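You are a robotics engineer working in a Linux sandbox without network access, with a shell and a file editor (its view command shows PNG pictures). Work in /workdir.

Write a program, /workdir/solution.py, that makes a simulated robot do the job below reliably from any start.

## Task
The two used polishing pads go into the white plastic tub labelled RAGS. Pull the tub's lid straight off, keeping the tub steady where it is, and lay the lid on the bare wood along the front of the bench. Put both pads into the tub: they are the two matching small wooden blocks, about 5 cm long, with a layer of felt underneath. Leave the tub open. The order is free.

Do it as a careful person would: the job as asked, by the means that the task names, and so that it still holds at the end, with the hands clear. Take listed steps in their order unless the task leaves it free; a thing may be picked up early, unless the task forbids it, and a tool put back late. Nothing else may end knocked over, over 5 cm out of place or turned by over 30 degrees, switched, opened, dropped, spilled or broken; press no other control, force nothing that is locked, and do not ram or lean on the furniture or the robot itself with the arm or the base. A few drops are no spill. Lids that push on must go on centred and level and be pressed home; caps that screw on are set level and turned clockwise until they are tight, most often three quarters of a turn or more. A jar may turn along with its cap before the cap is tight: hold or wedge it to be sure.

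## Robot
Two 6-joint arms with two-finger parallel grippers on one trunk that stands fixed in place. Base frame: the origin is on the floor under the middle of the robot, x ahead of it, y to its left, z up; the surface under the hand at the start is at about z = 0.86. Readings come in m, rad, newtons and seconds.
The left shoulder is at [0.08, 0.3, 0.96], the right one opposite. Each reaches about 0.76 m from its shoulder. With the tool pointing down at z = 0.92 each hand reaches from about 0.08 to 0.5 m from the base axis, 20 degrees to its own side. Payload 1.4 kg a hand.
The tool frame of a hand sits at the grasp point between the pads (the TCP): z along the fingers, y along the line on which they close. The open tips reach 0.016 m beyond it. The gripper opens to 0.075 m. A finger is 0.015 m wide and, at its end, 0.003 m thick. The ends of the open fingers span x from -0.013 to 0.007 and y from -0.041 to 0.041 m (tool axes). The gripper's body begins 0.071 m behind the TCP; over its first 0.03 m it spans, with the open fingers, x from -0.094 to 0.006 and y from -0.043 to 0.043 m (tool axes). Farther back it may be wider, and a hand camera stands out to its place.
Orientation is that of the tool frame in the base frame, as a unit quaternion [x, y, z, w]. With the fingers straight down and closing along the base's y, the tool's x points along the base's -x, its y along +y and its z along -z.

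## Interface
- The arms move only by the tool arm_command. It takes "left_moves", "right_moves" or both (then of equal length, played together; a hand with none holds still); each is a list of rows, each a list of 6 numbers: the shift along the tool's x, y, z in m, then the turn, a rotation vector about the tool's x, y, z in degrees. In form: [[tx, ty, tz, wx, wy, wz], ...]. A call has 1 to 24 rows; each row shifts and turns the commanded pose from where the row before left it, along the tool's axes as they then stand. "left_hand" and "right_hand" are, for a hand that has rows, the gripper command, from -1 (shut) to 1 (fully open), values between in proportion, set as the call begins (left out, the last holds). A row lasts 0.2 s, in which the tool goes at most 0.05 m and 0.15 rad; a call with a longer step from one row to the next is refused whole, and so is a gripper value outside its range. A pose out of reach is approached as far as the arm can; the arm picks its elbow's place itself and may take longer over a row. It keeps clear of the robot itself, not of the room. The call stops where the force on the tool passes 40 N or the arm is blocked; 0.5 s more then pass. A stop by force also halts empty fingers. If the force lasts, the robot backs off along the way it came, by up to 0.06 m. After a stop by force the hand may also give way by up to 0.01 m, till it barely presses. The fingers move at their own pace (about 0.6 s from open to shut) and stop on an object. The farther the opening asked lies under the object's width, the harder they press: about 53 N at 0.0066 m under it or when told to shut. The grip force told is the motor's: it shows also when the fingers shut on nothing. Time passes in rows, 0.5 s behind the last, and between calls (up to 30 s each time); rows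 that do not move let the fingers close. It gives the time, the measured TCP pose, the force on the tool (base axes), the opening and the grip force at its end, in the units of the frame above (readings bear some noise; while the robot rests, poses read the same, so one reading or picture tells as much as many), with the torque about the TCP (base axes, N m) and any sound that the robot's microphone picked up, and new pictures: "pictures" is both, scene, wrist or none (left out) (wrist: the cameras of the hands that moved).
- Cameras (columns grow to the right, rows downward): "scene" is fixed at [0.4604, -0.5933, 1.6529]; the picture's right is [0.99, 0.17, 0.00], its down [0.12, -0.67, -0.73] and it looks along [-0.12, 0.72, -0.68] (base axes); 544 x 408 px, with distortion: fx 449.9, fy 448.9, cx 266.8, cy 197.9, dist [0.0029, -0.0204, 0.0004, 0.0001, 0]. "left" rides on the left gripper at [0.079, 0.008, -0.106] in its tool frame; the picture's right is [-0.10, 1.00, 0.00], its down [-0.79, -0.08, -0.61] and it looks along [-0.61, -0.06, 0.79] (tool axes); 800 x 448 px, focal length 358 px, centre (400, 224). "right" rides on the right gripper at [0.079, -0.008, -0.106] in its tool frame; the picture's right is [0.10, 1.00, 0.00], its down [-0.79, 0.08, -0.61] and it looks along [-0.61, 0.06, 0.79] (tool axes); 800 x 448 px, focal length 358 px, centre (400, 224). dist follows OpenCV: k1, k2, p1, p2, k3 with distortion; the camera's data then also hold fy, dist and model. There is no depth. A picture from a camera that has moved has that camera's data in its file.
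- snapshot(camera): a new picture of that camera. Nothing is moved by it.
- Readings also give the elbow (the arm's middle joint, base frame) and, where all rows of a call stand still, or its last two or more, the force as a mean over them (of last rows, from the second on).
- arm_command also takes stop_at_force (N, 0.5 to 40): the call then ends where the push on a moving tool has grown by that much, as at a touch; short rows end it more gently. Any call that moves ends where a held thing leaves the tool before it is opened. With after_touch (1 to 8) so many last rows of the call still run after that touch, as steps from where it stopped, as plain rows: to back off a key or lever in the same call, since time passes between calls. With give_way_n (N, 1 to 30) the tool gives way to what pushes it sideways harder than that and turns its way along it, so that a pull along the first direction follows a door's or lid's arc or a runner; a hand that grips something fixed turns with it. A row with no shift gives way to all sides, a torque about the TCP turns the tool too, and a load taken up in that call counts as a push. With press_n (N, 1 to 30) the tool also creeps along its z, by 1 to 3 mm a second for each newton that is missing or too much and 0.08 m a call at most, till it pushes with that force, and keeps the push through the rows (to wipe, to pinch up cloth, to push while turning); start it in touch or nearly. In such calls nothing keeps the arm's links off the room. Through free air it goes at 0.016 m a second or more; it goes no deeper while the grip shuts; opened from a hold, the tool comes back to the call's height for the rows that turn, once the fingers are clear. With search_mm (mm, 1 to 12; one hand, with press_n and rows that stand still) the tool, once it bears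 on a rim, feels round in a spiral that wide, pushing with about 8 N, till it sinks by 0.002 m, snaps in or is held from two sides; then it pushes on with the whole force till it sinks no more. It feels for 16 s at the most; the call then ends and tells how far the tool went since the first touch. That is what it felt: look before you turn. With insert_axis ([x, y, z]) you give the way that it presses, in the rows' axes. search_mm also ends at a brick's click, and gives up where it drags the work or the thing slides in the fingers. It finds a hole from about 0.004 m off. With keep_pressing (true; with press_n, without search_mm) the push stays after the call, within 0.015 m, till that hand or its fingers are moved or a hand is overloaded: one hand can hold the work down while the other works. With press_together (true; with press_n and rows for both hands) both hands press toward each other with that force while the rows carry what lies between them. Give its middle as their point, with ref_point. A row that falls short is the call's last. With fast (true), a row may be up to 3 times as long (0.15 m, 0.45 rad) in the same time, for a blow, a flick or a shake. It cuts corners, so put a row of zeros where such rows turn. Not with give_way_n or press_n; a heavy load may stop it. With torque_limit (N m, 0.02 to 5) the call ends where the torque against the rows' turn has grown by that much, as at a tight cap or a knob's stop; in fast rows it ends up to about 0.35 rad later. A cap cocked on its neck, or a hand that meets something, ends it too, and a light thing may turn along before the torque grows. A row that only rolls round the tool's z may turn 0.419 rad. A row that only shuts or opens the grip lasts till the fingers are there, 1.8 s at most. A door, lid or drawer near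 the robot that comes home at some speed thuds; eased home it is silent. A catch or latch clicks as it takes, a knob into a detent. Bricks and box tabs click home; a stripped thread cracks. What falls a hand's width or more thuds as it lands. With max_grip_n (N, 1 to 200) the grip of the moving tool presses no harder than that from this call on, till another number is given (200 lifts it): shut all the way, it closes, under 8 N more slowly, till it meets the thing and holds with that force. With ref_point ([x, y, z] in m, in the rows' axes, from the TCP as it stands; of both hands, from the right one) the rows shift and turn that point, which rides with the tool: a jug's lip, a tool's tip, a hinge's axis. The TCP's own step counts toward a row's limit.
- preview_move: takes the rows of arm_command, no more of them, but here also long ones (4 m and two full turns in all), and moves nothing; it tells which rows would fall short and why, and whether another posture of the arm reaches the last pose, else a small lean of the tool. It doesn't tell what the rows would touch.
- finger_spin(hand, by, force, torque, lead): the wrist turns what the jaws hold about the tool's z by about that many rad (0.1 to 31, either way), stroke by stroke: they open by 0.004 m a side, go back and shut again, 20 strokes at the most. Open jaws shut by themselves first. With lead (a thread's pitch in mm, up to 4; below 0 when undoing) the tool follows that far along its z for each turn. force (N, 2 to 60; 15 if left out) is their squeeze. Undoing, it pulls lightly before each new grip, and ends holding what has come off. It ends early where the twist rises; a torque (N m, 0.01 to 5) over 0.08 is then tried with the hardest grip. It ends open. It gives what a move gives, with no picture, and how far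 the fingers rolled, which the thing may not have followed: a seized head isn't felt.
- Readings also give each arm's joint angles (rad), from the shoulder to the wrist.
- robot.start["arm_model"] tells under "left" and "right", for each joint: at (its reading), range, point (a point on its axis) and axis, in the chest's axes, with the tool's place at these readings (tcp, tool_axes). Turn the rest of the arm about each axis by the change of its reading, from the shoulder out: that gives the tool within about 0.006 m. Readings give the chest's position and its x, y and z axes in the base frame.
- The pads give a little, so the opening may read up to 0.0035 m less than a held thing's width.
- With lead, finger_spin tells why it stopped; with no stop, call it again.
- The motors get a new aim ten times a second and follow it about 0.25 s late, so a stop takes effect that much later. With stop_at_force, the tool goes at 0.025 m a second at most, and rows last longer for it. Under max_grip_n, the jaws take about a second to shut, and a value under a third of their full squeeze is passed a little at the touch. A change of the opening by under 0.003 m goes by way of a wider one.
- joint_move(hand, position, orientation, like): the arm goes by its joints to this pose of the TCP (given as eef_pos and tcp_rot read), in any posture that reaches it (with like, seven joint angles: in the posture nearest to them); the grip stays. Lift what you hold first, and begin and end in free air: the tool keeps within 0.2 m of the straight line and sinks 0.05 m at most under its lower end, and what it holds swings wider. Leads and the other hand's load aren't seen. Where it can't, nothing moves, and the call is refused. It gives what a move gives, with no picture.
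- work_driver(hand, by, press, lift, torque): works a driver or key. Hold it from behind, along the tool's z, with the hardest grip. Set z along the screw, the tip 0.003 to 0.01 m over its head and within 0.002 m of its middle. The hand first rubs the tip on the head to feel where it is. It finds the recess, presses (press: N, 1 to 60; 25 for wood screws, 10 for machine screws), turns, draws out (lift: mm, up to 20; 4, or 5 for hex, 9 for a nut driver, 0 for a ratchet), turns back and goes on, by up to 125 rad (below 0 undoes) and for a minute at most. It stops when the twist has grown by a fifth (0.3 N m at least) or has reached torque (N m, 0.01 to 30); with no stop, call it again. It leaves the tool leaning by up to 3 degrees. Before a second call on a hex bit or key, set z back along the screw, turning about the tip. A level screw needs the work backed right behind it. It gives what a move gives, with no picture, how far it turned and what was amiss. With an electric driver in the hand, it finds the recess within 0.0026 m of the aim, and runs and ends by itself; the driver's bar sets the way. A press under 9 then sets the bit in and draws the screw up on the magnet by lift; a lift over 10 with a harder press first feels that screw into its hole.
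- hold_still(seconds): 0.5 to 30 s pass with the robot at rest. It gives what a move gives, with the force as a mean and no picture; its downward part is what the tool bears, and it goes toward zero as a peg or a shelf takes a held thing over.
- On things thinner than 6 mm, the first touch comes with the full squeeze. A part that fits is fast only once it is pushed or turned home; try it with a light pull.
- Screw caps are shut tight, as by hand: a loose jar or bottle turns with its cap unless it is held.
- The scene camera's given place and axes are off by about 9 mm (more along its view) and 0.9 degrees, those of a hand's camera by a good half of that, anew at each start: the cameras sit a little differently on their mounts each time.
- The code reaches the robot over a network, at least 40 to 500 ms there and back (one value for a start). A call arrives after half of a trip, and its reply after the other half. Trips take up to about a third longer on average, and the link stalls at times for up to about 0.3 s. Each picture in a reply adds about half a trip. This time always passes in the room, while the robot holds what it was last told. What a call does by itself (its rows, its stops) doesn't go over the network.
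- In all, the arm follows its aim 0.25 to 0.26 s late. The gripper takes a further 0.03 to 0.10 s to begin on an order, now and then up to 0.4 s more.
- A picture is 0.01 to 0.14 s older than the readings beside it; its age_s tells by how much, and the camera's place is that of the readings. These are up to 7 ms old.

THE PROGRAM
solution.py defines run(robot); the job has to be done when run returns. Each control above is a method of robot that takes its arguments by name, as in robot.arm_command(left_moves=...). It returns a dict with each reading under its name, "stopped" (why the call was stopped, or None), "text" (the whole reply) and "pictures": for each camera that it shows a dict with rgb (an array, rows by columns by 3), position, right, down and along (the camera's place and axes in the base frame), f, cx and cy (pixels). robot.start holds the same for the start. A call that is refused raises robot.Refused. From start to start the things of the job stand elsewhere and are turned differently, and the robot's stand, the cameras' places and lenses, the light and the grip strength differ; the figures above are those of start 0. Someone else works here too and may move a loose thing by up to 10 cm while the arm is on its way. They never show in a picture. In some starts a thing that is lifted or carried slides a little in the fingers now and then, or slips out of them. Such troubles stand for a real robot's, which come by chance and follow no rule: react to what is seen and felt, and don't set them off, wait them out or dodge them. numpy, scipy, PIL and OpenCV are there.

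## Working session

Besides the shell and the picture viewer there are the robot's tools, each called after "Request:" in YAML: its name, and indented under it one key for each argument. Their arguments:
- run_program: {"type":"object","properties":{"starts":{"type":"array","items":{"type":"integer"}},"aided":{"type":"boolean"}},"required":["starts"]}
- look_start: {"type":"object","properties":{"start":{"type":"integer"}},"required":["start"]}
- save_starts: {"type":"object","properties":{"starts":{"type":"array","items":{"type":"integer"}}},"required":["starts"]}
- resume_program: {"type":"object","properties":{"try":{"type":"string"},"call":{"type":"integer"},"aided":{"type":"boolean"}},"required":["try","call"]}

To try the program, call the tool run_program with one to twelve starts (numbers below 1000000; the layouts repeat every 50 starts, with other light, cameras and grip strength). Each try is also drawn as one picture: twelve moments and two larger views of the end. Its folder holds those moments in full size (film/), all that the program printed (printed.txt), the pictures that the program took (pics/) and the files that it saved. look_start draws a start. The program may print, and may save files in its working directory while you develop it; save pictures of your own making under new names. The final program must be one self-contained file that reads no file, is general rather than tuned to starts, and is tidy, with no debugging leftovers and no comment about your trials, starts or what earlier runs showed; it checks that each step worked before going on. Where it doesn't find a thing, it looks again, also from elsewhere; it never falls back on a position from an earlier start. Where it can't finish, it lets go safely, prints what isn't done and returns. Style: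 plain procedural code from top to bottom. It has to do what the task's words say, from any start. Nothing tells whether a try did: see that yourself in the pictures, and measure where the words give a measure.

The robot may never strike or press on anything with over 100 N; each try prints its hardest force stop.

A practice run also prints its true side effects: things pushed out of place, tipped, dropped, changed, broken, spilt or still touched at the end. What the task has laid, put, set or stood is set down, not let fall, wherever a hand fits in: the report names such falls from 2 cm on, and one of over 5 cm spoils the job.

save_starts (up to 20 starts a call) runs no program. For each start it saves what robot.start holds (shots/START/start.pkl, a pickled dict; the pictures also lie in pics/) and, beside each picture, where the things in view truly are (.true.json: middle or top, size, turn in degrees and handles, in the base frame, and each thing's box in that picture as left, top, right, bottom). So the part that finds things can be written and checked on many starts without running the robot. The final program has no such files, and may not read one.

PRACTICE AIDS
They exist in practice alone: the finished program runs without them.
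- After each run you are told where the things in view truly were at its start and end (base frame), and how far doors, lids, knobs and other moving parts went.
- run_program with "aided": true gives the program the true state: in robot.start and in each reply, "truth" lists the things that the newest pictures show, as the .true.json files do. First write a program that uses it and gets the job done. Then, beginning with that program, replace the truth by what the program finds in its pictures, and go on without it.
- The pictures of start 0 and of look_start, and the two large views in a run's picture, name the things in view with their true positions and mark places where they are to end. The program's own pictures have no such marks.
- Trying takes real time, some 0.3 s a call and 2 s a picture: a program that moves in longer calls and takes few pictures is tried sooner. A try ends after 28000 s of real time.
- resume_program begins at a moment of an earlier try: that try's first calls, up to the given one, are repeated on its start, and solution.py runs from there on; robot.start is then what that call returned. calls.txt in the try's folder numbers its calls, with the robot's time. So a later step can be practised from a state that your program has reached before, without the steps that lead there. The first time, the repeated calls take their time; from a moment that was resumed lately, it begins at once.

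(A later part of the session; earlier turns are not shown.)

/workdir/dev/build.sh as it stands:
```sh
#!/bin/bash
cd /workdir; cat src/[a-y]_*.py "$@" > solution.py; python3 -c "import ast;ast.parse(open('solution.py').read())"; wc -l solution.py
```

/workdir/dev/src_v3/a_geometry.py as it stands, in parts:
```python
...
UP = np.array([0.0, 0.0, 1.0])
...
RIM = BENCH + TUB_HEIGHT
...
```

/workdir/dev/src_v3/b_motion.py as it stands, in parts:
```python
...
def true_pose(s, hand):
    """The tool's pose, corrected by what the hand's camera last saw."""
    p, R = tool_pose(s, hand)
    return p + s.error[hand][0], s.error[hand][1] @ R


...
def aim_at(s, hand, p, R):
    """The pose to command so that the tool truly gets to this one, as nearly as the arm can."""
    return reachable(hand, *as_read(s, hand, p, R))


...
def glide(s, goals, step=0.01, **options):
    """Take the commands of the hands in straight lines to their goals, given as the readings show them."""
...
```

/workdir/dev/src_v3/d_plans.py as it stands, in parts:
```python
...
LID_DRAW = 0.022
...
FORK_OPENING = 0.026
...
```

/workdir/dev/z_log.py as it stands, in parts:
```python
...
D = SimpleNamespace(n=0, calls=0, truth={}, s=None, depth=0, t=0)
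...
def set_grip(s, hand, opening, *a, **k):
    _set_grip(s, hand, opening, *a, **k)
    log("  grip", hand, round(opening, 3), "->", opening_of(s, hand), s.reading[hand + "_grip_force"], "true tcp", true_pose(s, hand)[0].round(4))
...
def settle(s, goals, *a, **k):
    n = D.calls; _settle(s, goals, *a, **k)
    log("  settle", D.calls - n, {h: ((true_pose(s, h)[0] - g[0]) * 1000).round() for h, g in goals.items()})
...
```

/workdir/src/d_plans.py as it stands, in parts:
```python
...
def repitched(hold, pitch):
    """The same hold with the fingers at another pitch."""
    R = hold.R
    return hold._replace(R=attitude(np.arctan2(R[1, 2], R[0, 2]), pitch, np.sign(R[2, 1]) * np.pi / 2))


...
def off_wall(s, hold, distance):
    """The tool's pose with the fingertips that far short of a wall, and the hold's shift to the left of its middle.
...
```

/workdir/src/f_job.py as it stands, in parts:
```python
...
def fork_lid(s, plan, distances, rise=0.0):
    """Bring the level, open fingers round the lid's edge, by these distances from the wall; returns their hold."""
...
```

```bash
cd /workdir; cp dev/final_v3.py solution.py; for d in runs/099_*; do echo "== $d"; cat $d/fine.txt; done
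```

```text
== runs/099_start21
loos grip15    in +0 l +0 y +0 t0 z1 tub+0t0 | tip in-0.4 z-10.3 w15.2 f0
loos grip22    in +0 l +0 y +0 t4 z4 tub+0t0 | tip in-1.0 z-8.2 w22.0 f0
released       in +1 l +1 y +1 t1 z2 tub+0t0 | tip in-1.5 z-12.3 w22.0 f0
draw grip28    in +0 l +0 y +2 t3 z3 tub+1t0 | tip in-1.8 z-12.8 w28.1 f0
draw settle    in +0 l +0 y +2 t0 z1 tub+1t0 | tip in-6.1 z-13.1 w28.1 f0
draw settle    in +0 l +0 y +2 t0 z1 tub+1t0 | tip in-14.4 z-13.0 w28.1 f0
draw settle    in +0 l +0 y +2 t0 z1 tub+1t0 | tip in-25.5 z-10.1 w28.1 f0
draw grip4     in +0 l +0 y +2 t0 z1 tub+1t0 | tip in-26.0 z-10.3 w4.2 f0
== runs/099_start217
loos grip19    in +1 l +0 y +0 t1 z0 tub+0t0 | tip in-0.8 z-11.9 w19.0 f0
loos grip26    in +0 l +0 y +0 t3 z4 tub+1t0 | tip in-1.2 z-9.9 w26.0 f0
released       in +0 l +0 y +0 t3 z3 tub+1t0 | tip in-1.5 z-10.8 w26.0 f0
draw grip32    in +0 l +0 y +1 t1 z2 tub+1t0 | tip in-1.6 z-11.9 w32.0 f0
draw settle    in +0 l +0 y +1 t0 z1 tub+1t0 | tip in-5.0 z-14.6 w32.0 f0
draw settle    in +0 l +0 y +1 t0 z1 tub+1t0 | tip in-13.4 z-10.1 w32.0 f0
draw settle    in +0 l +0 y +1 t0 z1 tub+1t0 | tip in-25.0 z-9.4 w32.0 f0
draw grip4     in +0 l +0 y +1 t0 z1 tub+1t0 | tip in-25.4 z-9.4 w4.0 f0
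== runs/099_start222
loos grip11    in +0 l +0 y +0 t0 z1 tub+0t0 | tip in+0.6 z-7.2 w11.2 f0
loos grip18    in +0 l +0 y +0 t4 z4 tub-6t0 | tip in-6.1 z-5.1 w18.2 f0
released       in +0 l -1 y -1 t1 z2 tub-2t0 | tip in-1.0 z-8.6 w18.2 f0
draw grip24    in +1 l -1 y -1 t3 z4 tub-2t0 | tip in-1.1 z-8.1 w24.1 f0
draw settle    in +1 l +0 y -1 t0 z1 tub-2t0 | tip in-5.7 z-7.1 w24.1 f0
draw settle    in +1 l +0 y -1 t0 z1 tub-2t0 | tip in-13.1 z-7.4 w24.1 f0
draw settle    in +1 l +0 y -1 t0 z1 tub-2t0 | tip in-24.4 z-6.7 w24.1 f0
draw grip4     in +1 l +0 y -1 t0 z1 tub-2t0 | tip in-25.0 z-6.5 w4.6 f0
== runs/099_start226
loos grip15    in +0 l -0 y +0 t0 z1 tub+0t0 | tip in+1.4 z-3.1 w14.9 f0
loos grip22    in +0 l -0 y +0 t3 z3 tub+0t0 | tip in+1.2 z-2.8 w21.8 f0
released       in -0 l -1 y +0 t1 z2 tub+0t0 | tip in-5.7 z-6.3 w22.1 f0
draw grip28    in +0 l +1 y -1 t3 z3 tub+0t0 | tip in-5.6 z-6.3 w28.1 f0
draw settle    in +2 l-22 y-18 t0 z0 tub-1t0 | tip in-10.1 z-4.0 w28.1 f0
draw settle    in +2 l-22 y-18 t0 z0 tub-1t0 | tip in-19.2 z-1.5 w28.1 f0
draw settle    in +2 l-22 y-18 t0 z0 tub-1t0 | tip in-29.1 z-5.5 w28.1 f0
draw grip4     in +2 l-22 y-18 t0 z0 tub-1t0 | tip in-29.1 z-5.3 w3.8 f0
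```

```bash
cd /workdir; cat > dev/z_spat.py <<'EOF'
# experiment: slide the lower finger in between rim and lid
def draw_lid(s, plan):
    hand = plan.hand; D.stage = "draw_lid"
    hold = repitched(plan.holds[hand], 0.03)._replace(height=RIM + 0.014)
    glide(s, {hand: aim_at(s, hand, *off_wall(s, hold, 0.02))}, openings={hand: 0.038})
    for d in (0.01, -0.001):
        settle(s, {hand: off_wall(s, hold, d)}, tries=2)
    set_grip(s, hand, 0.026, rest=1)
    set_grip(s, hand, 0.015, rest=1)
    for d in (-0.007, -0.014):
        settle(s, {hand: off_wall(s, hold, d)}, 0.004, tries=1)
    set_grip(s, hand, 0)
    p, R = true_pose(s, hand)
    settle(s, {hand: (p + 0.04 * UP, R)}, tries=2, near=0.007)
    raise Done
EOF
dev/build.sh dev/z_log.py dev/z_fine.py dev/z_spat.py
```

```text
1760 solution.py
```

Request:
run_program:
  starts: [215,222,217,226,21]
  aided: true

```text
start 215: the program ran to its end; ended at 94 s after 66 calls; force stops 0; side effects: rag tub is still touched; rag tub/cap is still touched; picture: runs/100_start215/film.png
truly, at the start (base frame, m): white tub middle [0.452, -0.003, 0.935], turned -33.0 degrees; felt oil pad middle [0.422, -0.263, 0.874], turned 90.0 degrees; felt wax pad middle [0.414, -0.135, 0.874], turned 145.0 degrees; sanding block middle [0.665, 0.27, 0.878], turned -2.0 degrees; oil dish middle [0.645, 0.18, 0.874], turned -90.0 degrees; white tub lid middle [0.452, -0.003, 1.014], turned -33.0 degrees; practice fingerboard middle [0.695, 0.465, 0.875], turned -90.0 degrees; bone nut blank middle [0.685, 0.095, 0.866], turned -82.0 degrees; fret hammer middle [0.725, 0.375, 0.87], turned 0.0 degrees; D tuning key middle [0.749, 0.165, 0.905], turned to -0.0 degrees (shut 0.0, open 360.0);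 pickup screw middle [0.638, -0.115, 0.869], turned -77.0 degrees; steel screw dish middle [0.645, -0.115, 0.872], turned -90.0 degrees; pickup screw middle [0.649, -0.118, 0.869], turned -109.0 degrees; A tuning key middle [0.749, 0.13, 0.914], turned to -0.0 degrees (shut 0.0, open 360.0); low E tuning key middle [0.749, 0.095, 0.922], turned to -0.0 degrees (shut 0.0, open 360.0)
truly, at the end (base frame, m): white tub middle [0.456, 0.0, 0.935], turned -33.0 degrees; felt oil pad middle [0.422, -0.263, 0.874], turned 90.0 degrees; felt wax pad middle [0.414, -0.135, 0.874], turned 145.0 degrees; white tub lid middle [0.455, -0.001, 1.059], turned -29.0 degrees; bone nut blank middle [0.685, 0.095, 0.866], turned -82.0 degrees; oil dish middle [0.645, 0.18, 0.874], turned -90.0 degrees; pickup screw middle [0.638, -0.115, 0.869], turned -77.0 degrees; steel screw dish middle [0.645, -0.115, 0.872], turned -90.0 degrees; pickup screw middle [0.649, -0.118, 0.869], turned -109.0 degrees; low E tuning key middle [0.749, 0.095, 0.922], turned to -0.0 degrees (shut 0.0, open 360.0); A tuning key middle [0.749, 0.13, 0.914], turned to -0.0 degrees (shut 0.0, open 360.0); old toothbrush middle [0.715, -0.12, 0.871], turned -88.0 degrees; D tuning key middle [0.749, 0.165, 0.905], turned to -0.0 degrees (shut 0.0, open 360.0); sanding block middle [0.665, 0.27, 0.878], turned -2.0 degrees; cork neck rest middle [0.799, -0.025, 0.905], turned -90.0 degrees; guitar bridge middle [0.645, -0.215, 0.869], turned -10.0 degrees
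truly, parts that move: D tuning key turns from 0 (shut) to 360 (open) degrees: -0 at the start, -0 to -0 on the way, -0 at the end; A tuning key turns from 0 (shut) to 360 (open) degrees: -0 at the start, -0 to -0 on the way, -0 at the end; low E tuning key turns from 0 (shut) to 360 (open) degrees: -0 at the start, -0 to -0 on the way, -0 at the end; first new fret slides from 0 (shut) to 2 (open) mm: 0 at the start, 0 to 0 on the way, 0 at the end; second new fret slides from 0 (shut) to 2 (open) mm: 0 at the start, 0 to 0 on the way, 0 at the end; pickup selector switch turns from -22 (shut) to 22 (open) degrees: -0 at the start, -0 to -0 on the way, -0 at the end

start 222: the program ran to its end; ended at 96 s after 68 calls; force stops 0; side effects: rag tub/cap is still touched; picture: runs/100_start222/film.png
truly, at the start (base frame, m): white tub middle [0.529, 0.268, 0.935], turned 162.0 degrees; felt oil pad middle [0.552, 0.041, 0.874], turned -160.0 degrees; felt wax pad middle [0.589, -0.046, 0.874], turned 55.0 degrees; white tub lid middle [0.529, 0.268, 1.014], turned 162.0 degrees; oil dish middle [0.695, 0.28, 0.874], turned -90.0 degrees; sanding block middle [0.715, 0.37, 0.878], turned -2.0 degrees; steel screw dish middle [0.695, -0.015, 0.872], turned -90.0 degrees; bone nut blank middle [0.735, 0.195, 0.866], turned -82.0 degrees
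truly, at the end (base frame, m): white tub middle [0.531, 0.269, 0.935], turned 163.0 degrees; felt oil pad middle [0.552, 0.041, 0.874], turned -160.0 degrees; felt wax pad middle [0.589, -0.046, 0.874], turned 55.0 degrees; white tub lid middle [0.534, 0.291, 1.054], turned 163.0 degrees; oil dish middle [0.695, 0.28, 0.874], turned -90.0 degrees; sanding block middle [0.715, 0.37, 0.878], turned -2.0 degrees; bone nut blank middle [0.735, 0.195, 0.866], turned -82.0 degrees; D tuning key middle [0.799, 0.265, 0.905], turned to -0.0 degrees (shut 0.0, open 360.0); A tuning key middle [0.799, 0.23, 0.914], turned to -0.0 degrees (shut 0.0, open 360.0); second new fret middle [0.701, 0.565, 0.894], slid to 0.0 (shut 0.0, open 0.002); low E tuning key middle [0.799, 0.195, 0.922], turned to -0.0 degrees (shut 0.0, open 360.0); third new fret middle [0.733, 0.565, 0.894], slid to 0.0 (shut 0.0, open 0.002); fret hammer middle [0.775, 0.475, 0.87], turned 0.0 degrees; practice fingerboard middle [0.745, 0.565, 0.875], turned -90.0 degrees; steel screw dish middle [0.695, -0.015, 0.872], turned -90.0 degrees; G tuning key middle [0.899, 0.265, 0.906], turned to 0.0 degrees (shut 0.0, open 360.0)
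truly, parts that move: low E tuning key turns from 0 (shut) to 360 (open) degrees: -0 at the start, -0 to -0 on the way, -0 at the end; A tuning key turns from 0 (shut) to 360 (open) degrees: -0 at the start, -0 to -0 on the way, -0 at the end; D tuning key turns from 0 (shut) to 360 (open) degrees: -0 at the start, -0 to -0 on the way, -0 at the end; second new fret slides from 0 (shut) to 2 (open) mm: 0 at the start, 0 to 0 on the way, 0 at the end; third new fret slides from 0 (shut) to 2 (open) mm: 0 at the start, 0 to 0 on the way, 0 at the end; G tuning key turns from 0 (shut) to 360 (open) degrees: 0 at the start, 0 to 0 on the way, 0 at the end

start 217: the program ran to its end; ended at 85 s after 63 calls; force stops 0; side effects: rag tub/cap is still touched; picture: runs/100_start217/film.png
truly, at the start (base frame, m): white tub middle [0.461, 0.195, 0.935], turned 167.0 degrees; felt oil pad middle [0.475, -0.159, 0.874], turned 134.0 degrees; felt wax pad middle [0.528, -0.037, 0.874], turned 98.0 degrees; white tub lid middle [0.461, 0.195, 1.014], turned 167.0 degrees; steel screw dish middle [0.645, -0.065, 0.872], turned -90.0 degrees; oil dish middle [0.645, 0.23, 0.874], turned -90.0 degrees; sanding block middle [0.665, 0.32, 0.878], turned -2.0 degrees; gold guitar middle [0.8, -0.251, 0.926], turned -90.0 degrees; practice fingerboard middle [0.695, 0.515, 0.875], turned -90.0 degrees
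truly, at the end (base frame, m): white tub middle [0.462, 0.201, 0.935], turned 167.0 degrees; felt oil pad middle [0.475, -0.159, 0.874], turned 134.0 degrees; felt wax pad middle [0.528, -0.037, 0.874], turned 98.0 degrees; white tub lid middle [0.464, 0.214, 1.055], turned 168.0 degrees; oil dish middle [0.645, 0.23, 0.874], turned -90.0 degrees; sanding block middle [0.665, 0.32, 0.878], turned -2.0 degrees; bone nut blank middle [0.685, 0.145, 0.866], turned -82.0 degrees; D tuning key middle [0.749, 0.215, 0.905], turned to -0.0 degrees (shut 0.0, open 360.0); A tuning key middle [0.749, 0.18, 0.914], turned to -0.0 degrees (shut 0.0, open 360.0); low E tuning key middle [0.749, 0.145, 0.922], turned to -0.0 degrees (shut 0.0, open 360.0); fret hammer middle [0.725, 0.425, 0.87], turned 0.0 degrees; steel screw dish middle [0.645, -0.065, 0.872], turned -90.0 degrees; cork neck rest middle [0.799, 0.025, 0.905], turned -90.0 degrees
truly, parts that move: low E tuning key turns from 0 (shut) to 360 (open) degrees: -0 at the start, -0 to -0 on the way, -0 at the end; A tuning key turns from 0 (shut) to 360 (open) degrees: -0 at the start, -0 to -0 on the way, -0 at the end; D tuning key turns from 0 (shut) to 360 (open) degrees: -0 at the start, -0 to -0 on the way, -0 at the end

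start 226: the program ran to its end; ended at 197 s after 156 calls; force stops 0; side effects: rag tub/cap is still touched; picture: runs/100_start226/film.png
truly, at the start (base frame, m): white tub middle [0.507, 0.127, 0.935], turned -62.0 degrees; felt oil pad middle [0.569, -0.152, 0.874], turned 164.0 degrees; felt wax pad middle [0.433, -0.142, 0.874], turned -105.0 degrees; white tub lid middle [0.507, 0.127, 1.014], turned -62.0 degrees; second new fret middle [0.701, 0.565, 0.894], slid to 0.0 (shut 0.0, open 0.002); practice fingerboard middle [0.745, 0.565, 0.875], turned -90.0 degrees; fret hammer middle [0.775, 0.475, 0.87], turned 0.0 degrees
truly, at the end (base frame, m): white tub middle [0.523, 0.082, 0.935], turned -52.0 degrees; felt oil pad middle [0.569, -0.152, 0.874], turned 164.0 degrees; felt wax pad middle [0.433, -0.142, 0.874], turned -105.0 degrees; white tub lid middle [0.495, 0.125, 1.059], turned -62.0 degrees; oil dish middle [0.695, 0.28, 0.874], turned -90.0 degrees; bone nut blank middle [0.735, 0.195, 0.866], turned -82.0 degrees; sanding block middle [0.715, 0.37, 0.878], turned -2.0 degrees; low E tuning key middle [0.799, 0.195, 0.922], turned to -0.0 degrees (shut 0.0, open 360.0); A tuning key middle [0.799, 0.23, 0.914], turned to -0.0 degrees (shut 0.0, open 360.0)
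truly, parts that move: second new fret slides from 0 (shut) to 2 (open) mm: 0 at the start, 0 to 0 on the way, 0 at the end; pickup selector switch turns from -22 (shut) to 22 (open) degrees: -0 at the start, -0 to -0 on the way, -0 at the end; low E tuning key turns from 0 (shut) to 360 (open) degrees: -0 at the start, -0 to -0 on the way, -0 at the end; A tuning key turns from 0 (shut) to 360 (open) degrees: -0 at the start, -0 to -0 on the way, -0 at the end; first new fret slides from 0 (shut) to 2 (open) mm: 0 at the start, 0 to 0 on the way, 0 at the end; D tuning key turns from 0 (shut) to 360 (open) degrees: -0 at the start, -0 to -0 on the way, -0 at the end
Setback: stopped in row 2 (right hand): the held thing left the tool; the commanded pose is now the measured one.

start 21: the program ran to its end; ended at 80 s after 52 calls; force stops 0; side effects: rag tub/cap is still touched; picture: runs/100_start21/film.png
truly, at the start (base frame, m): white tub middle [0.487, -0.035, 0.935], turned -140.0 degrees; felt oil pad middle [0.472, -0.2, 0.874], turned -175.0 degrees; felt wax pad middle [0.537, -0.166, 0.874], turned 92.0 degrees; guitar bridge middle [0.645, -0.265, 0.869], turned -10.0 degrees; steel screw dish middle [0.645, -0.165, 0.872], turned -90.0 degrees; white tub lid middle [0.487, -0.035, 1.014], turned -140.0 degrees
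truly, at the end (base frame, m): white tub middle [0.485, -0.033, 0.935], turned -145.0 degrees; felt wax pad middle [0.537, -0.166, 0.874], turned 92.0 degrees; white tub lid middle [0.491, -0.045, 1.056], turned -147.0 degrees; pickup screw middle [0.638, -0.165, 0.869], turned -77.0 degrees; steel screw dish middle [0.645, -0.165, 0.872], turned -90.0 degrees; pickup screw middle [0.649, -0.168, 0.869], turned -109.0 degrees; bone nut blank middle [0.685, 0.045, 0.866], turned -82.0 degrees; old toothbrush middle [0.715, -0.17, 0.871], turned -88.0 degrees; guitar bridge middle [0.645, -0.265, 0.869], turned -10.0 degrees; low E tuning key middle [0.749, 0.045, 0.922], turned to -0.0 degrees (shut 0.0, open 360.0); oil dish middle [0.645, 0.13, 0.874], turned -90.0 degrees; A tuning key middle [0.749, 0.08, 0.914], turned to -0.0 degrees (shut 0.0, open 360.0); cork neck rest middle [0.799, -0.075, 0.905], turned -90.0 degrees; D tuning key middle [0.749, 0.115, 0.905], turned to -0.0 degrees (shut 0.0, open 360.0); green buffing compound bar middle [0.703, -0.318, 0.871], turned -84.0 degrees; stain cup middle [0.945, 0.015, 0.884], turned -90.0 degrees
truly, parts that move: first new fret slides from 0 (shut) to 2 (open) mm: 0 at the start, 0 to 0 on the way, 0 at the end; second new fret slides from 0 (shut) to 2 (open) mm: 0 at the start, 0 to 0 on the way, 0 at the end; pickup selector switch turns from -22 (shut) to 22 (open) degrees: -0 at the start, -0 to -0 on the way, -0 at the end; low E tuning key turns from 0 (shut) to 360 (open) degrees: -0 at the start, -0 to -0 on the way, -0 at the end; A tuning key turns from 0 (shut) to 360 (open) degrees: -0 at the start, -0 to -0 on the way, -0 at the end; D tuning key turns from 0 (shut) to 360 (open) degrees: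 -0 at the start, -0 to -0 on the way, -0 at the end
```

```bash
cd /workdir; cp dev/final_v3.py solution.py; for d in runs/100_*; do echo "== $d"; cat $d/fine.txt; done
```

```text
== runs/100_start21
loos grip19    in +0 l +0 y +0 t0 z1 tub+0t0 | tip in-5.6 z-12.6 w19.0 f0
loos grip26    in +0 l +0 y +0 t4 z4 tub+0t0 | tip in-5.6 z-9.6 w25.8 f0
loos grip4     in +0 l +0 y +1 t0 z1 tub+4t0 | tip in-1.7 z-11.8 w3.8 f0
draw settle    in +0 l +0 y +1 t0 z1 tub+4t0 | tip in-10.5 z+14.7 w38.0 f0
draw settle    in +0 l +0 y +1 t0 z1 tub+4t0 | tip in-0.0 z+14.0 w38.0 f0
draw grip26    in +1 l +0 y +1 t1 z2 tub+4t1 | tip in+1.3 z+12.7 w25.8 f0
draw grip15    in +1 l +0 y +0 t4 z3 tub+2t0 | tip in+1.4 z+12.2 w14.8 f0
draw settle    in +7 l -1 y +0 t4 z2 tub+2t0 | tip in+6.7 z+11.3 w14.8 f0
draw settle    in+12 l -2 y -2 t6 z3 tub+2t0 | tip in+13.6 z+14.9 w14.8 f0
draw grip0     in+13 l -3 y -2 t8 z5 tub+2t0 | tip in+13.6 z+14.4 w5.7 f57
draw settle    in+13 l -3 y -2 t8 z42 tub+2t0 | tip in+13.7 z+51.9 w5.7 f57
== runs/100_start215
loos grip15    in +0 l +0 y +0 t1 z1 tub+0t0 | tip in-0.4 z-7.9 w14.6 f0
loos grip22    in +0 l +0 y +0 t4 z4 tub+0t0 | tip in-0.5 z-5.4 w21.3 f0
loos grip4     in +0 l +0 y +0 t0 z1 tub+0t0 | tip in-1.3 z-8.2 w5.0 f0
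draw settle    in +0 l +0 y +0 t0 z1 tub+0t0 | tip in-10.8 z+14.0 w37.8 f0
draw settle    in -1 l +1 y +0 t0 z1 tub+2t0 | tip in+1.5 z+16.1 w37.8 f0
draw grip26    in +1 l -0 y +0 t1 z2 tub+1t1 | tip in+1.6 z+16.0 w25.8 f0
draw grip15    in +1 l -0 y +1 t3 z3 tub-1t0 | tip in+2.0 z+13.4 w14.8 f0
draw settle    in -9 l -2 y +3 t3 z2 tub+1t0 | tip in+7.5 z+10.9 w14.8 f0
draw settle    in -4 l -0 y +4 t5 z4 tub+1t0 | tip in+13.2 z+13.6 w14.8 f0
draw grip0     in -2 l -0 y +4 t1 z7 tub+1t0 | tip in+13.8 z+10.7 w6.2 f51
draw settle    in -1 l +0 y +4 t2 z45 tub+1t0 | tip in+14.1 z+49.3 w6.2 f51
== runs/100_start217
loos grip11    in +0 l +0 y +0 t0 z1 tub+0t0 | tip in-0.4 z-8.0 w11.2 f0
loos grip18    in +0 l +0 y +0 t3 z4 tub+0t0 | tip in-0.5 z-5.8 w18.2 f0
loos grip4     in +0 l +0 y +0 t0 z1 tub+0t0 | tip in-1.2 z-7.2 w4.5 f0
draw settle    in +0 l +0 y +0 t0 z1 tub+0t0 | tip in-8.9 z+14.7 w37.5 f0
draw settle    in +0 l +0 y +0 t0 z1 tub+0t0 | tip in+0.6 z+14.0 w37.5 f0
draw grip26    in +1 l +0 y +0 t0 z1 tub+0t0 | tip in+0.6 z+13.5 w25.5 f0
draw grip15    in +0 l +0 y +0 t3 z3 tub+0t0 | tip in+1.1 z+12.8 w14.5 f0
draw settle    in +6 l +0 y -1 t3 z2 tub+0t0 | tip in+6.9 z+11.9 w14.5 f0
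draw settle    in+12 l -0 y +1 t4 z2 tub+0t0 | tip in+13.9 z+12.8 w14.5 f0
draw grip0     in+13 l -0 y +1 t7 z4 tub+0t0 | tip in+14.1 z+13.2 w5.7 f59
draw settle    in+13 l +1 y +1 t7 z41 tub+0t0 | tip in+14.1 z+51.9 w5.7 f59
== runs/100_start222
loos grip19    in +0 l +0 y +0 t0 z1 tub+0t0 | tip in+0.3 z-9.8 w18.5 f0
loos grip26    in +0 l +0 y +0 t4 z4 tub+0t0 | tip in+0.4 z-7.7 w25.5 f0
loos grip4     in +0 l +0 y +0 t0 z1 tub+0t0 | tip in-1.2 z-9.2 w3.2 f0
draw settle    in +0 l +0 y +0 t0 z1 tub+0t0 | tip in-9.2 z+12.4 w38.1 f0
draw settle    in +0 l +0 y +0 t0 z1 tub+0t0 | tip in-0.1 z+11.6 w38.5 f0
draw grip26    in +1 l +0 y +0 t1 z2 tub+0t1 | tip in+0.1 z+11.9 w26.2 f0
draw grip15    in +2 l +1 y +0 t2 z2 tub-1t1 | tip in+0.1 z+11.9 w15.4 f0
draw settle    in +3 l -0 y +0 t3 z3 tub+2t3 | tip in+5.0 z+14.2 w15.4 f0
draw settle    in +7 l +0 y +0 t6 z5 tub+3t5 | tip in+10.7 z+17.3 w15.4 f0
draw grip0     in+19 l +7 y +0 t8 z6 tub-4t0 | tip in+15.5 z+17.3 w5.6 f56
draw settle    in+22 l +4 y +0 t9 z39 tub-4t0 | tip in+18.3 z+52.7 w5.6 f56
== runs/100_start226
loos grip15    in +0 l -0 y +0 t1 z1 tub+0t0 | tip in+1.6 z-2.4 w15.4 f0
loos grip22    in -0 l -1 y +0 t3 z3 tub+0t0 | tip in+1.3 z-3.3 w22.3 f0
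loos grip4     in +0 l +1 y +2 t0 z1 tub-0t0 | tip in-5.1 z-5.6 w4.8 f0
draw settle    in +0 l +1 y +2 t0 z1 tub-0t0 | tip in-12.7 z+13.1 w37.9 f0
draw settle    in +0 l +1 y +2 t0 z1 tub-0t0 | tip in-3.5 z+14.7 w37.9 f0
draw grip26    in +0 l +1 y +2 t0 z1 tub-0t0 | tip in-3.1 z+11.5 w25.9 f0
draw grip15    in +0 l -0 y +2 t0 z1 tub-0t0 | tip in-3.1 z+11.4 w14.9 f0
draw settle    in +0 l -0 y +2 t0 z1 tub-0t0 | tip in-2.8 z+12.1 w14.9 f0
draw settle    in +1 l -0 y +2 t1 z2 tub+1t1 | tip in+0.4 z+14.7 w14.9 f0
draw grip0     in +4 l +0 y +2 t3 z4 tub-0t3 | tip in+1.4 z+15.1 w5.5 f58
draw settle    in+48 l+12 y -2 t0 z0 tub-25t0 | tip in+21.0 z+54.8 w0.0 f45
draw settle    in+48 l+12 y -2 t0 z0 tub-25t0 | tip in-79.3 z-9.3 w4.1 f0
loos settle    in+48 l +9 y -1 t0 z0 tub-8t0 | tip in-11.4 z-17.4 w4.1 f0
loos settle    in+47 l+10 y -2 t0 z0 tub+1t0 | tip in-2.4 z-17.4 w4.1 f0
loos grip11    in+47 l+10 y -2 t0 z0 tub+1t0 | tip in-0.7 z-15.3 w10.8 f0
loos grip4     in+47 l +9 y -2 t0 z0 tub+1t0 | tip in-4.6 z-17.2 w3.8 f0
push settle    in+47 l +9 y -2 t0 z0 tub+1t0 | tip in-4.5 z-17.3 w3.8 f0
push settle    in+47 l +9 y -2 t0 z0 tub+1t0 | tip in-4.5 z-17.4 w3.8 f0
push settle    in +8 l+14 y -8 t0 z0 tub+1t0 | tip in-4.7 z-17.4 w3.8 f0
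push settle    in -3 l+16 y -8 t0 z0 tub-1t0 | tip in-6.4 z-17.3 w3.8 f0
push settle    in -3 l+16 y -8 t0 z0 tub-1t0 | tip in-6.3 z-17.3 w3.8 f0
push settle    in -3 l+16 y -8 t0 z0 tub-1t0 | tip in-6.3 z-17.3 w3.8 f0
push settle    in -3 l+16 y -8 t0 z0 tub-1t0 | tip in-6.3 z-17.2 w3.8 f0
push settle    in -3 l+16 y -8 t0 z0 tub-1t0 | tip in-6.2 z-17.2 w3.8 f0
lid_ settle    in -3 l+16 y -8 t0 z0 tub-1t0 | tip in-50.6 z+3.2 w25.9 f0
lid_ settle    in -3 l+16 y -8 t0 z0 tub-1t0 | tip in-17.3 z+2.8 w25.9 f0
lid_ grip0     in -3 l+16 y -8 t0 z0 tub-1t0 | tip in-17.2 z+4.1 w0.0 f38
lid_ grip26    in -3 l+16 y -8 t0 z0 tub-1t0 | tip in-17.0 z+4.1 w25.9 f0
draw settle    in -3 l+16 y -8 t0 z0 tub-1t0 | tip in-12.2 z+18.5 w37.9 f0
draw settle    in -3 l+15 y -9 t0 z0 tub+2t0 | tip in-3.5 z+10.2 w37.9 f1
draw grip26    in -3 l+16 y -8 t0 z0 tub+1t0 | tip in-3.5 z+10.6 w26.2 f1
draw grip15    in -3 l+16 y -8 t0 z0 tub+1t0 | tip in-3.7 z+10.6 w15.1 f1
draw settle    in -2 l+16 y -8 t1 z0 tub+1t1 | tip in-2.5 z+12.3 w15.1 f0
draw settle    in -1 l+17 y -9 t2 z1 tub+2t2 | tip in-0.2 z+14.7 w15.1 f0
draw grip0     in +2 l+16 y -9 t4 z4 tub-1t4 | tip in+1.0 z+15.6 w6.0 f58
draw settle    in+51 l +4 y-10 t4 z45 tub-44t0 | tip in+1.2 z+55.6 w6.0 f58
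```

```bash
cd /workdir; cat > dev/z_cage.py <<'EOF'
# experiment: draw the lid while it rests on the lower finger's pad
def draw_lid(s, plan):
    hand = plan.hand; D.stage = "draw_lid"
    fork_lid(s, plan, (0.02, 0.01, -0.0015), rise=0.003)
    set_grip(s, hand, 0.0105, rest=1)
    p, R = true_pose(s, hand)
    for draw, rise in ((0, 0.009), (0.008, 0.009), (LID_DRAW, 0.007)):
        settle(s, {hand: (p - draw * plan.inward + rise * UP, R)}, 0.005, tries=1)
    set_grip(s, hand, FORK_OPENING, rest=1)
    raise Done
EOF
dev/build.sh dev/z_log.py dev/z_fine.py dev/z_cage.py
```

```text
1755 solution.py
```

Request:
run_program:
  starts: [215,222,217,226,21,1]
  aided: true

```text
start 215: the program ran to its end; ended at 77 s after 53 calls; force stops 0; side effects: rag tub/cap is still touched; picture: runs/101_start215/film.png
truly, at the start (base frame, m): white tub middle [0.452, -0.003, 0.935], turned -33.0 degrees; felt oil pad middle [0.422, -0.263, 0.874], turned 90.0 degrees; felt wax pad middle [0.414, -0.135, 0.874], turned 145.0 degrees; sanding block middle [0.665, 0.27, 0.878], turned -2.0 degrees; oil dish middle [0.645, 0.18, 0.874], turned -90.0 degrees; white tub lid middle [0.452, -0.003, 1.014], turned -33.0 degrees; practice fingerboard middle [0.695, 0.465, 0.875], turned -90.0 degrees; bone nut blank middle [0.685, 0.095, 0.866], turned -82.0 degrees; fret hammer middle [0.725, 0.375, 0.87], turned 0.0 degrees; D tuning key middle [0.749, 0.165, 0.905], turned to -0.0 degrees (shut 0.0, open 360.0); pickup screw middle [0.638, -0.115, 0.869], turned -77.0 degrees; steel screw dish middle [0.645, -0.115, 0.872], turned -90.0 degrees; pickup screw middle [0.649, -0.118, 0.869], turned -109.0 degrees; A tuning key middle [0.749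, 0.13, 0.914], turned to -0.0 degrees (shut 0.0, open 360.0); low E tuning key middle [0.749, 0.095, 0.922], turned to -0.0 degrees (shut 0.0, open 360.0)
truly, at the end (base frame, m): white tub middle [0.455, 0.003, 0.935], turned -33.0 degrees; felt oil pad middle [0.422, -0.263, 0.874], turned 90.0 degrees; felt wax pad middle [0.414, -0.135, 0.874], turned 145.0 degrees; white tub lid middle [0.451, -0.015, 1.014], turned -40.0 degrees; bone nut blank middle [0.685, 0.095, 0.866], turned -82.0 degrees; oil dish middle [0.645, 0.18, 0.874], turned -90.0 degrees; pickup screw middle [0.638, -0.115, 0.869], turned -77.0 degrees; steel screw dish middle [0.645, -0.115, 0.872], turned -90.0 degrees; pickup screw middle [0.649, -0.118, 0.869], turned -109.0 degrees; low E tuning key middle [0.749, 0.095, 0.922], turned to -0.0 degrees (shut 0.0, open 360.0); A tuning key middle [0.749, 0.13, 0.914], turned to -0.0 degrees (shut 0.0, open 360.0); old toothbrush middle [0.715, -0.12, 0.871], turned -88.0 degrees; D tuning key middle [0.749, 0.165, 0.905], turned to -0.0 degrees (shut 0.0, open 360.0); guitar bridge middle [0.645, -0.215, 0.869], turned -10.0 degrees; sanding block middle [0.665, 0.27, 0.878], turned -2.0 degrees; cork neck rest middle [0.799, -0.025, 0.905], turned -90.0 degrees
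truly, parts that move: D tuning key turns from 0 (shut) to 360 (open) degrees: -0 at the start, -0 to -0 on the way, -0 at the end; A tuning key turns from 0 (shut) to 360 (open) degrees: -0 at the start, -0 to -0 on the way, -0 at the end; low E tuning key turns from 0 (shut) to 360 (open) degrees: -0 at the start, -0 to -0 on the way, -0 at the end; first new fret slides from 0 (shut) to 2 (open) mm: 0 at the start, 0 to 0 on the way, 0 at the end; second new fret slides from 0 (shut) to 2 (open) mm: 0 at the start, 0 to 0 on the way, 0 at the end; pickup selector switch turns from -22 (shut) to 22 (open) degrees: -0 at the start, -0 to -0 on the way, -0 at the end

start 222: the program ran to its end; ended at 72 s after 50 calls; force stops 0; side effects: rag tub is still touched; picture: runs/101_start222/film.png
truly, at the start (base frame, m): white tub middle [0.529, 0.268, 0.935], turned 162.0 degrees; felt oil pad middle [0.552, 0.041, 0.874], turned -160.0 degrees; felt wax pad middle [0.589, -0.046, 0.874], turned 55.0 degrees; white tub lid middle [0.529, 0.268, 1.014], turned 162.0 degrees; oil dish middle [0.695, 0.28, 0.874], turned -90.0 degrees; sanding block middle [0.715, 0.37, 0.878], turned -2.0 degrees; steel screw dish middle [0.695, -0.015, 0.872], turned -90.0 degrees; bone nut blank middle [0.735, 0.195, 0.866], turned -82.0 degrees
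truly, at the end (base frame, m): white tub middle [0.532, 0.273, 0.935], turned 157.0 degrees; felt oil pad middle [0.552, 0.041, 0.874], turned -160.0 degrees; felt wax pad middle [0.589, -0.046, 0.874], turned 55.0 degrees; white tub lid middle [0.532, 0.273, 1.015], turned 159.0 degrees; oil dish middle [0.695, 0.28, 0.874], turned -90.0 degrees; sanding block middle [0.715, 0.37, 0.878], turned -2.0 degrees; bone nut blank middle [0.735, 0.195, 0.866], turned -82.0 degrees; D tuning key middle [0.799, 0.265, 0.905], turned to -0.0 degrees (shut 0.0, open 360.0); A tuning key middle [0.799, 0.23, 0.914], turned to -0.0 degrees (shut 0.0, open 360.0); low E tuning key middle [0.799, 0.195, 0.922], turned to -0.0 degrees (shut 0.0, open 360.0); second new fret middle [0.701, 0.565, 0.894], slid to 0.0 (shut 0.0, open 0.002); fret hammer middle [0.775, 0.475, 0.87], turned 0.0 degrees; third new fret middle [0.733, 0.565, 0.894], slid to 0.0 (shut 0.0, open 0.002); steel screw dish middle [0.695, -0.015, 0.872], turned -90.0 degrees; practice fingerboard middle [0.745, 0.565, 0.875], turned -90.0 degrees; G tuning key middle [0.899, 0.265, 0.906], turned to 0.0 degrees (shut 0.0, open 360.0)
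truly, parts that move: low E tuning key turns from 0 (shut) to 360 (open) degrees: -0 at the start, -0 to -0 on the way, -0 at the end; A tuning key turns from 0 (shut) to 360 (open) degrees: -0 at the start, -0 to -0 on the way, -0 at the end; D tuning key turns from 0 (shut) to 360 (open) degrees: -0 at the start, -0 to -0 on the way, -0 at the end; second new fret slides from 0 (shut) to 2 (open) mm: 0 at the start, 0 to 0 on the way, 0 at the end; third new fret slides from 0 (shut) to 2 (open) mm: 0 at the start, 0 to 0 on the way, 0 at the end; G tuning key turns from 0 (shut) to 360 (open) degrees: 0 at the start, 0 to 0 on the way, 0 at the end

start 217: the program ran to its end; ended at 69 s after 50 calls; force stops 0; side effects: none; picture: runs/101_start217/film.png
truly, at the start (base frame, m): white tub middle [0.461, 0.195, 0.935], turned 167.0 degrees; felt oil pad middle [0.475, -0.159, 0.874], turned 134.0 degrees; felt wax pad middle [0.528, -0.037, 0.874], turned 98.0 degrees; white tub lid middle [0.461, 0.195, 1.014], turned 167.0 degrees; steel screw dish middle [0.645, -0.065, 0.872], turned -90.0 degrees; oil dish middle [0.645, 0.23, 0.874], turned -90.0 degrees; sanding block middle [0.665, 0.32, 0.878], turned -2.0 degrees; gold guitar middle [0.8, -0.251, 0.926], turned -90.0 degrees; practice fingerboard middle [0.695, 0.515, 0.875], turned -90.0 degrees
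truly, at the end (base frame, m): white tub middle [0.462, 0.199, 0.935], turned 167.0 degrees; felt oil pad middle [0.475, -0.159, 0.874], turned 134.0 degrees; felt wax pad middle [0.528, -0.037, 0.874], turned 98.0 degrees; white tub lid middle [0.462, 0.199, 1.015], turned 166.0 degrees; oil dish middle [0.645, 0.23, 0.874], turned -90.0 degrees; sanding block middle [0.665, 0.32, 0.878], turned -2.0 degrees; bone nut blank middle [0.685, 0.145, 0.866], turned -82.0 degrees; steel screw dish middle [0.645, -0.065, 0.872], turned -90.0 degrees; low E tuning key middle [0.749, 0.145, 0.922], turned to -0.0 degrees (shut 0.0, open 360.0); fret hammer middle [0.725, 0.425, 0.87], turned 0.0 degrees; cork neck rest middle [0.799, 0.025, 0.905], turned -90.0 degrees
truly, parts that move: low E tuning key turns from 0 (shut) to 360 (open) degrees: -0 at the start, -0 to -0 on the way, -0 at the end; A tuning key turns from 0 (shut) to 360 (open) degrees: -0 at the start, -0 to -0 on the way, -0 at the end; D tuning key turns from 0 (shut) to 360 (open) degrees: -0 at the start, -0 to -0 on the way, -0 at the end

start 226: the program ran to its end; ended at 90 s after 62 calls; force stops 0; side effects: rag tub/cap is still touched; picture: runs/101_start226/film.png
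truly, at the start (base frame, m): white tub middle [0.507, 0.127, 0.935], turned -62.0 degrees; felt oil pad middle [0.569, -0.152, 0.874], turned 164.0 degrees; felt wax pad middle [0.433, -0.142, 0.874], turned -105.0 degrees; white tub lid middle [0.507, 0.127, 1.014], turned -62.0 degrees; second new fret middle [0.701, 0.565, 0.894], slid to 0.0 (shut 0.0, open 0.002); practice fingerboard middle [0.745, 0.565, 0.875], turned -90.0 degrees; fret hammer middle [0.775, 0.475, 0.87], turned 0.0 degrees
truly, at the end (base frame, m): white tub middle [0.512, 0.125, 0.935], turned -64.0 degrees; felt oil pad middle [0.569, -0.152, 0.874], turned 164.0 degrees; felt wax pad middle [0.433, -0.142, 0.874], turned -105.0 degrees; white tub lid middle [0.52, 0.109, 1.014], turned -60.0 degrees; oil dish middle [0.695, 0.28, 0.874], turned -90.0 degrees; bone nut blank middle [0.735, 0.195, 0.866], turned -82.0 degrees; sanding block middle [0.715, 0.37, 0.878], turned -2.0 degrees; low E tuning key middle [0.799, 0.195, 0.922], turned to -0.0 degrees (shut 0.0, open 360.0); A tuning key middle [0.799, 0.23, 0.914], turned to -0.0 degrees (shut 0.0, open 360.0)
truly, parts that move: second new fret slides from 0 (shut) to 2 (open) mm: 0 at the start, 0 to 0 on the way, 0 at the end; pickup selector switch turns from -22 (shut) to 22 (open) degrees: -0 at the start, -0 to -0 on the way, -0 at the end; low E tuning key turns from 0 (shut) to 360 (open) degrees: -0 at the start, -0 to -0 on the way, -0 at the end; A tuning key turns from 0 (shut) to 360 (open) degrees: -0 at the start, -0 to -0 on the way, -0 at the end; D tuning key turns from 0 (shut) to 360 (open) degrees: -0 at the start, -0 to -0 on the way, -0 at the end

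start 21: the program ran to its end; ended at 94 s after 62 calls; force stops 0; side effects: none; picture: runs/101_start21/film.png
truly, at the start (base frame, m): white tub middle [0.487, -0.035, 0.935], turned -140.0 degrees; felt oil pad middle [0.472, -0.2, 0.874], turned -175.0 degrees; felt wax pad middle [0.537, -0.166, 0.874], turned 92.0 degrees; guitar bridge middle [0.645, -0.265, 0.869], turned -10.0 degrees; steel screw dish middle [0.645, -0.165, 0.872], turned -90.0 degrees; white tub lid middle [0.487, -0.035, 1.014], turned -140.0 degrees
truly, at the end (base frame, m): white tub middle [0.486, -0.036, 0.935], turned -144.0 degrees; felt wax pad middle [0.537, -0.166, 0.874], turned 92.0 degrees; white tub lid middle [0.486, -0.036, 1.015], turned -142.0 degrees; pickup screw middle [0.638, -0.165, 0.869], turned -77.0 degrees; steel screw dish middle [0.645, -0.165, 0.872], turned -90.0 degrees; pickup screw middle [0.649, -0.168, 0.869], turned -109.0 degrees; bone nut blank middle [0.685, 0.045, 0.866], turned -82.0 degrees; old toothbrush middle [0.715, -0.17, 0.871], turned -88.0 degrees; guitar bridge middle [0.645, -0.265, 0.869], turned -10.0 degrees; low E tuning key middle [0.749, 0.045, 0.922], turned to -0.0 degrees (shut 0.0, open 360.0); oil dish middle [0.645, 0.13, 0.874], turned -90.0 degrees; A tuning key middle [0.749, 0.08, 0.914], turned to -0.0 degrees (shut 0.0, open 360.0); cork neck rest middle [0.799, -0.075, 0.905], turned -90.0 degrees; D tuning key middle [0.749, 0.115, 0.905], turned to -0.0 degrees (shut 0.0, open 360.0); green buffing compound bar middle [0.703, -0.318, 0.871], turned -84.0 degrees; pickup selector switch middle [0.7, -0.434, 0.967], turned to -0.0 degrees (shut -22.0, open 22.0)
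truly, parts that move: first new fret slides from 0 (shut) to 2 (open) mm: 0 at the start, 0 to 0 on the way, 0 at the end; second new fret slides from 0 (shut) to 2 (open) mm: 0 at the start, 0 to 0 on the way, 0 at the end; pickup selector switch turns from -22 (shut) to 22 (open) degrees: -0 at the start, -0 to -0 on the way, -0 at the end; low E tuning key turns from 0 (shut) to 360 (open) degrees: -0 at the start, -0 to -0 on the way, -0 at the end; A tuning key turns from 0 (shut) to 360 (open) degrees: -0 at the start, -0 to -0 on the way, -0 at the end; D tuning key turns from 0 (shut) to 360 (open) degrees: -0 at the start, -0 to -0 on the way, -0 at the end

start 1: the program ran to its end; ended at 124 s after 76 calls; force stops 0; side effects: none; picture: runs/101_start1/film.png
truly, at the start (base frame, m): white tub middle [0.504, 0.07, 0.935], turned -154.0 degrees; felt oil pad middle [0.55, -0.181, 0.874], turned -114.0 degrees; felt wax pad middle [0.471, -0.132, 0.874], turned 111.0 degrees; white tub lid middle [0.504, 0.07, 1.014], turned -154.0 degrees; oil dish middle [0.695, 0.23, 0.874], turned -90.0 degrees; sanding block middle [0.715, 0.32, 0.878], turned -2.0 degrees; guitar bridge middle [0.695, -0.165, 0.869], turned -10.0 degrees; pickup selector switch middle [0.75, -0.334, 0.967], turned to -0.0 degrees (shut -22.0, open 22.0); green buffing compound bar middle [0.753, -0.218, 0.871], turned -84.0 degrees; bone nut blank middle [0.735, 0.145, 0.866], turned -82.0 degrees; steel screw dish middle [0.695, -0.065, 0.872], turned -90.0 degrees; practice fingerboard middle [0.745, 0.515, 0.875], turned -90.0 degrees; D tuning key middle [0.799, 0.215, 0.905], turned to -0.0 degrees (shut 0.0, open 360.0); A tuning key middle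 [0.799, 0.18, 0.914], turned to -0.0 degrees (shut 0.0, open 360.0); low E tuning key middle [0.799, 0.145, 0.922], turned to -0.0 degrees (shut 0.0, open 360.0); old toothbrush middle [0.765, -0.07, 0.871], turned -88.0 degrees
truly, at the end (base frame, m): white tub middle [0.507, 0.066, 0.935], turned -153.0 degrees; bench front strip top [0.505, -0.6, 0.86], turned -90.0 degrees; felt oil pad middle [0.55, -0.181, 0.874], turned -114.0 degrees; felt wax pad middle [0.471, -0.132, 0.874], turned 111.0 degrees; white tub lid middle [0.504, 0.084, 1.014], turned -148.0 degrees; steel screw dish middle [0.695, -0.065, 0.872], turned -90.0 degrees; bone nut blank middle [0.735, 0.145, 0.866], turned -82.0 degrees; old toothbrush middle [0.765, -0.07, 0.871], turned -88.0 degrees; oil dish middle [0.695, 0.23, 0.874], turned -90.0 degrees; low E tuning key middle [0.799, 0.145, 0.922], turned to -0.0 degrees (shut 0.0, open 360.0); A tuning key middle [0.799, 0.18, 0.914], turned to -0.0 degrees (shut 0.0, open 360.0); cork neck rest middle [0.849, 0.025, 0.905], turned -90.0 degrees; sanding block middle [0.715, 0.32, 0.878], turned -2.0 degrees; D tuning key middle [0.799, 0.215, 0.905], turned to -0.0 degrees (shut 0.0, open 360.0); green buffing compound bar middle [0.753, -0.218, 0.871], turned -84.0 degrees; pickup selector switch middle [0.75, -0.334, 0.967], turned to -0.0 degrees (shut -22.0, open 22.0)
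truly, parts that move: pickup selector switch turns from -22 (shut) to 22 (open) degrees: -0 at the start, -0 to -0 on the way, -0 at the end; D tuning key turns from 0 (shut) to 360 (open) degrees: -0 at the start, -0 to -0 on the way, -0 at the end; A tuning key turns from 0 (shut) to 360 (open) degrees: -0 at the start, -0 to -0 on the way, -0 at the end; low E tuning key turns from 0 (shut) to 360 (open) degrees: -0 at the start, -0 to -0 on the way, -0 at the end; first new fret slides from 0 (shut) to 2 (open) mm: 0 at the start, 0 to 0 on the way, 0 at the end; second new fret slides from 0 (shut) to 2 (open) mm: 0 at the start, 0 to 0 on the way, 0 at the end; third new fret slides from 0 (shut) to 2 (open) mm: 0 at the start, 0 to 0 on the way, 0 at the end
```

```bash
cd /workdir; cp dev/final_v3.py solution.py; for d in runs/101_*; do echo "== $d"; tail -n +3 $d/fine.txt; done
```

```text
== runs/101_start1
loos grip4     in +0 l +0 y +0 t0 z1 tub+0t0 | tip in-2.9 z-6.3 w3.7 f0
draw settle    in +0 l +0 y +0 t0 z1 tub+0t0 | tip in-12.3 z+4.7 w25.7 f0
draw settle    in +0 l +0 y +0 t0 z1 tub+0t0 | tip in+0.2 z+5.3 w25.7 f0
draw grip10    in +0 l +0 y +0 t3 z3 tub+0t0 | tip in+0.1 z+4.4 w10.7 f0
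draw settle    in +1 l +0 y +0 t1 z1 tub+0t1 | tip in+0.8 z+10.5 w10.7 f0
draw settle    in -5 l +1 y +2 t5 z3 tub+0t0 | tip in-7.5 z+15.9 w10.7 f0
draw settle    in-18 l +5 y +5 t2 z1 tub+0t0 | tip in-21.5 z+11.5 w10.7 f0
draw grip26    in-18 l +5 y +5 t0 z0 tub+0t0 | tip in-21.7 z+11.4 w25.7 f0
== runs/101_start21
loos grip4     in +1 l +1 y +0 t0 z1 tub+3t0 | tip in-1.1 z-11.2 w3.0 f0
draw settle    in +1 l +1 y +0 t0 z1 tub+3t0 | tip in-9.7 z+6.0 w26.2 f0
draw settle    in +0 l +0 y +1 t0 z1 tub+4t0 | tip in+0.5 z+6.0 w26.2 f0
draw grip10    in +1 l -1 y +0 t0 z1 tub+4t0 | tip in+0.8 z+3.2 w10.3 f0
draw settle    in +1 l +1 y +1 t4 z3 tub+4t0 | tip in+1.5 z+10.7 w10.3 f1
draw settle    in +0 l +0 y +2 t0 z1 tub+4t0 | tip in-6.4 z+12.4 w10.3 f0
draw settle    in +0 l +0 y +2 t0 z1 tub+4t0 | tip in-21.0 z+11.7 w10.3 f0
draw grip26    in +0 l +0 y +2 t0 z1 tub+4t0 | tip in-21.3 z+11.0 w26.2 f0
== runs/101_start215
loos grip4     in +0 l +0 y +0 t0 z1 tub+1t0 | tip in-1.7 z-15.2 w3.6 f0
draw settle    in +0 l +0 y +0 t0 z1 tub+1t0 | tip in-9.4 z+4.0 w25.5 f0
draw settle    in +1 l +1 y +0 t0 z1 tub+1t0 | tip in+0.9 z+6.7 w25.5 f0
draw grip10    in +1 l +1 y +0 t1 z1 tub+1t1 | tip in+1.1 z+6.3 w10.6 f0
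draw settle    in +1 l -0 y +0 t7 z5 tub+1t0 | tip in+3.4 z+15.5 w10.6 f0
draw settle    in -6 l -4 y -2 t6 z5 tub+1t0 | tip in-7.1 z+14.6 w10.6 f0
draw settle    in-17 l -6 y -7 t5 z4 tub+1t0 | tip in-21.5 z+13.2 w10.6 f0
draw grip26    in-17 l -6 y -7 t1 z0 tub+1t0 | tip in-21.2 z+13.0 w25.5 f1
== runs/101_start217
loos grip4     in +0 l +0 y +0 t0 z1 tub+1t0 | tip in-1.4 z-12.1 w4.0 f0
draw settle    in +0 l +0 y +0 t0 z1 tub+1t0 | tip in-10.2 z+6.1 w26.0 f0
draw settle    in +0 l +0 y +0 t0 z1 tub+1t0 | tip in+0.6 z+5.8 w26.0 f0
draw grip10    in +1 l +0 y +0 t0 z1 tub+1t0 | tip in+0.5 z+4.5 w10.0 f0
draw settle    in +1 l +0 y +0 t1 z1 tub+1t1 | tip in+1.0 z+5.9 w10.3 f0
draw settle    in +0 l +0 y -1 t0 z1 tub+0t0 | tip in-6.7 z+19.2 w10.0 f0
draw settle    in +0 l +0 y -1 t0 z1 tub+0t0 | tip in-21.2 z+10.8 w10.0 f0
draw grip26    in +0 l +0 y -1 t0 z1 tub+0t0 | tip in-21.7 z+10.9 w26.0 f0
== runs/101_start222
loos grip4     in +0 l +0 y +3 t0 z1 tub+1t0 | tip in-1.7 z-7.1 w3.5 f0
draw settle    in +0 l +0 y +3 t0 z1 tub+1t0 | tip in-10.3 z+3.2 w25.5 f0
draw settle    in +1 l +0 y +3 t0 z1 tub+2t0 | tip in+0.7 z+4.7 w25.5 f0
draw grip10    in +1 l +0 y +3 t0 z1 tub+2t0 | tip in+0.7 z+4.7 w10.5 f0
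draw settle    in +0 l +0 y +3 t2 z2 tub+2t0 | tip in+0.7 z+10.8 w10.5 f0
draw settle    in +0 l +0 y +2 t0 z1 tub+2t0 | tip in-5.8 z+17.0 w10.5 f0
draw settle    in +0 l +0 y +2 t0 z1 tub+2t0 | tip in-20.1 z+11.6 w10.5 f0
draw grip26    in +0 l +0 y +2 t0 z1 tub+2t0 | tip in-21.1 z+11.3 w25.5 f0
== runs/101_start226
loos grip4     in +0 l -0 y +0 t0 z1 tub+0t0 | tip in-5.6 z-10.5 w3.6 f0
draw settle    in +0 l -0 y +0 t0 z1 tub+0t0 | tip in-13.9 z+9.3 w25.7 f0
draw settle    in +0 l -0 y +1 t0 z1 tub-0t0 | tip in-3.1 z+9.3 w25.7 f0
draw grip10    in +1 l -0 y +1 t0 z1 tub-0t0 | tip in-2.9 z+7.5 w10.6 f0
draw settle    in +1 l +0 y +1 t0 z1 tub-0t0 | tip in-3.1 z+9.6 w10.6 f1
draw settle    in +1 l -0 y +1 t5 z5 tub-0t0 | tip in-4.9 z+19.1 w10.6 f0
draw settle    in-17 l +1 y +4 t4 z4 tub-0t0 | tip in-24.7 z+14.9 w10.6 f0
draw grip26    in-18 l +0 y +4 t0 z0 tub-0t0 | tip in-24.8 z+14.5 w25.7 f0
```

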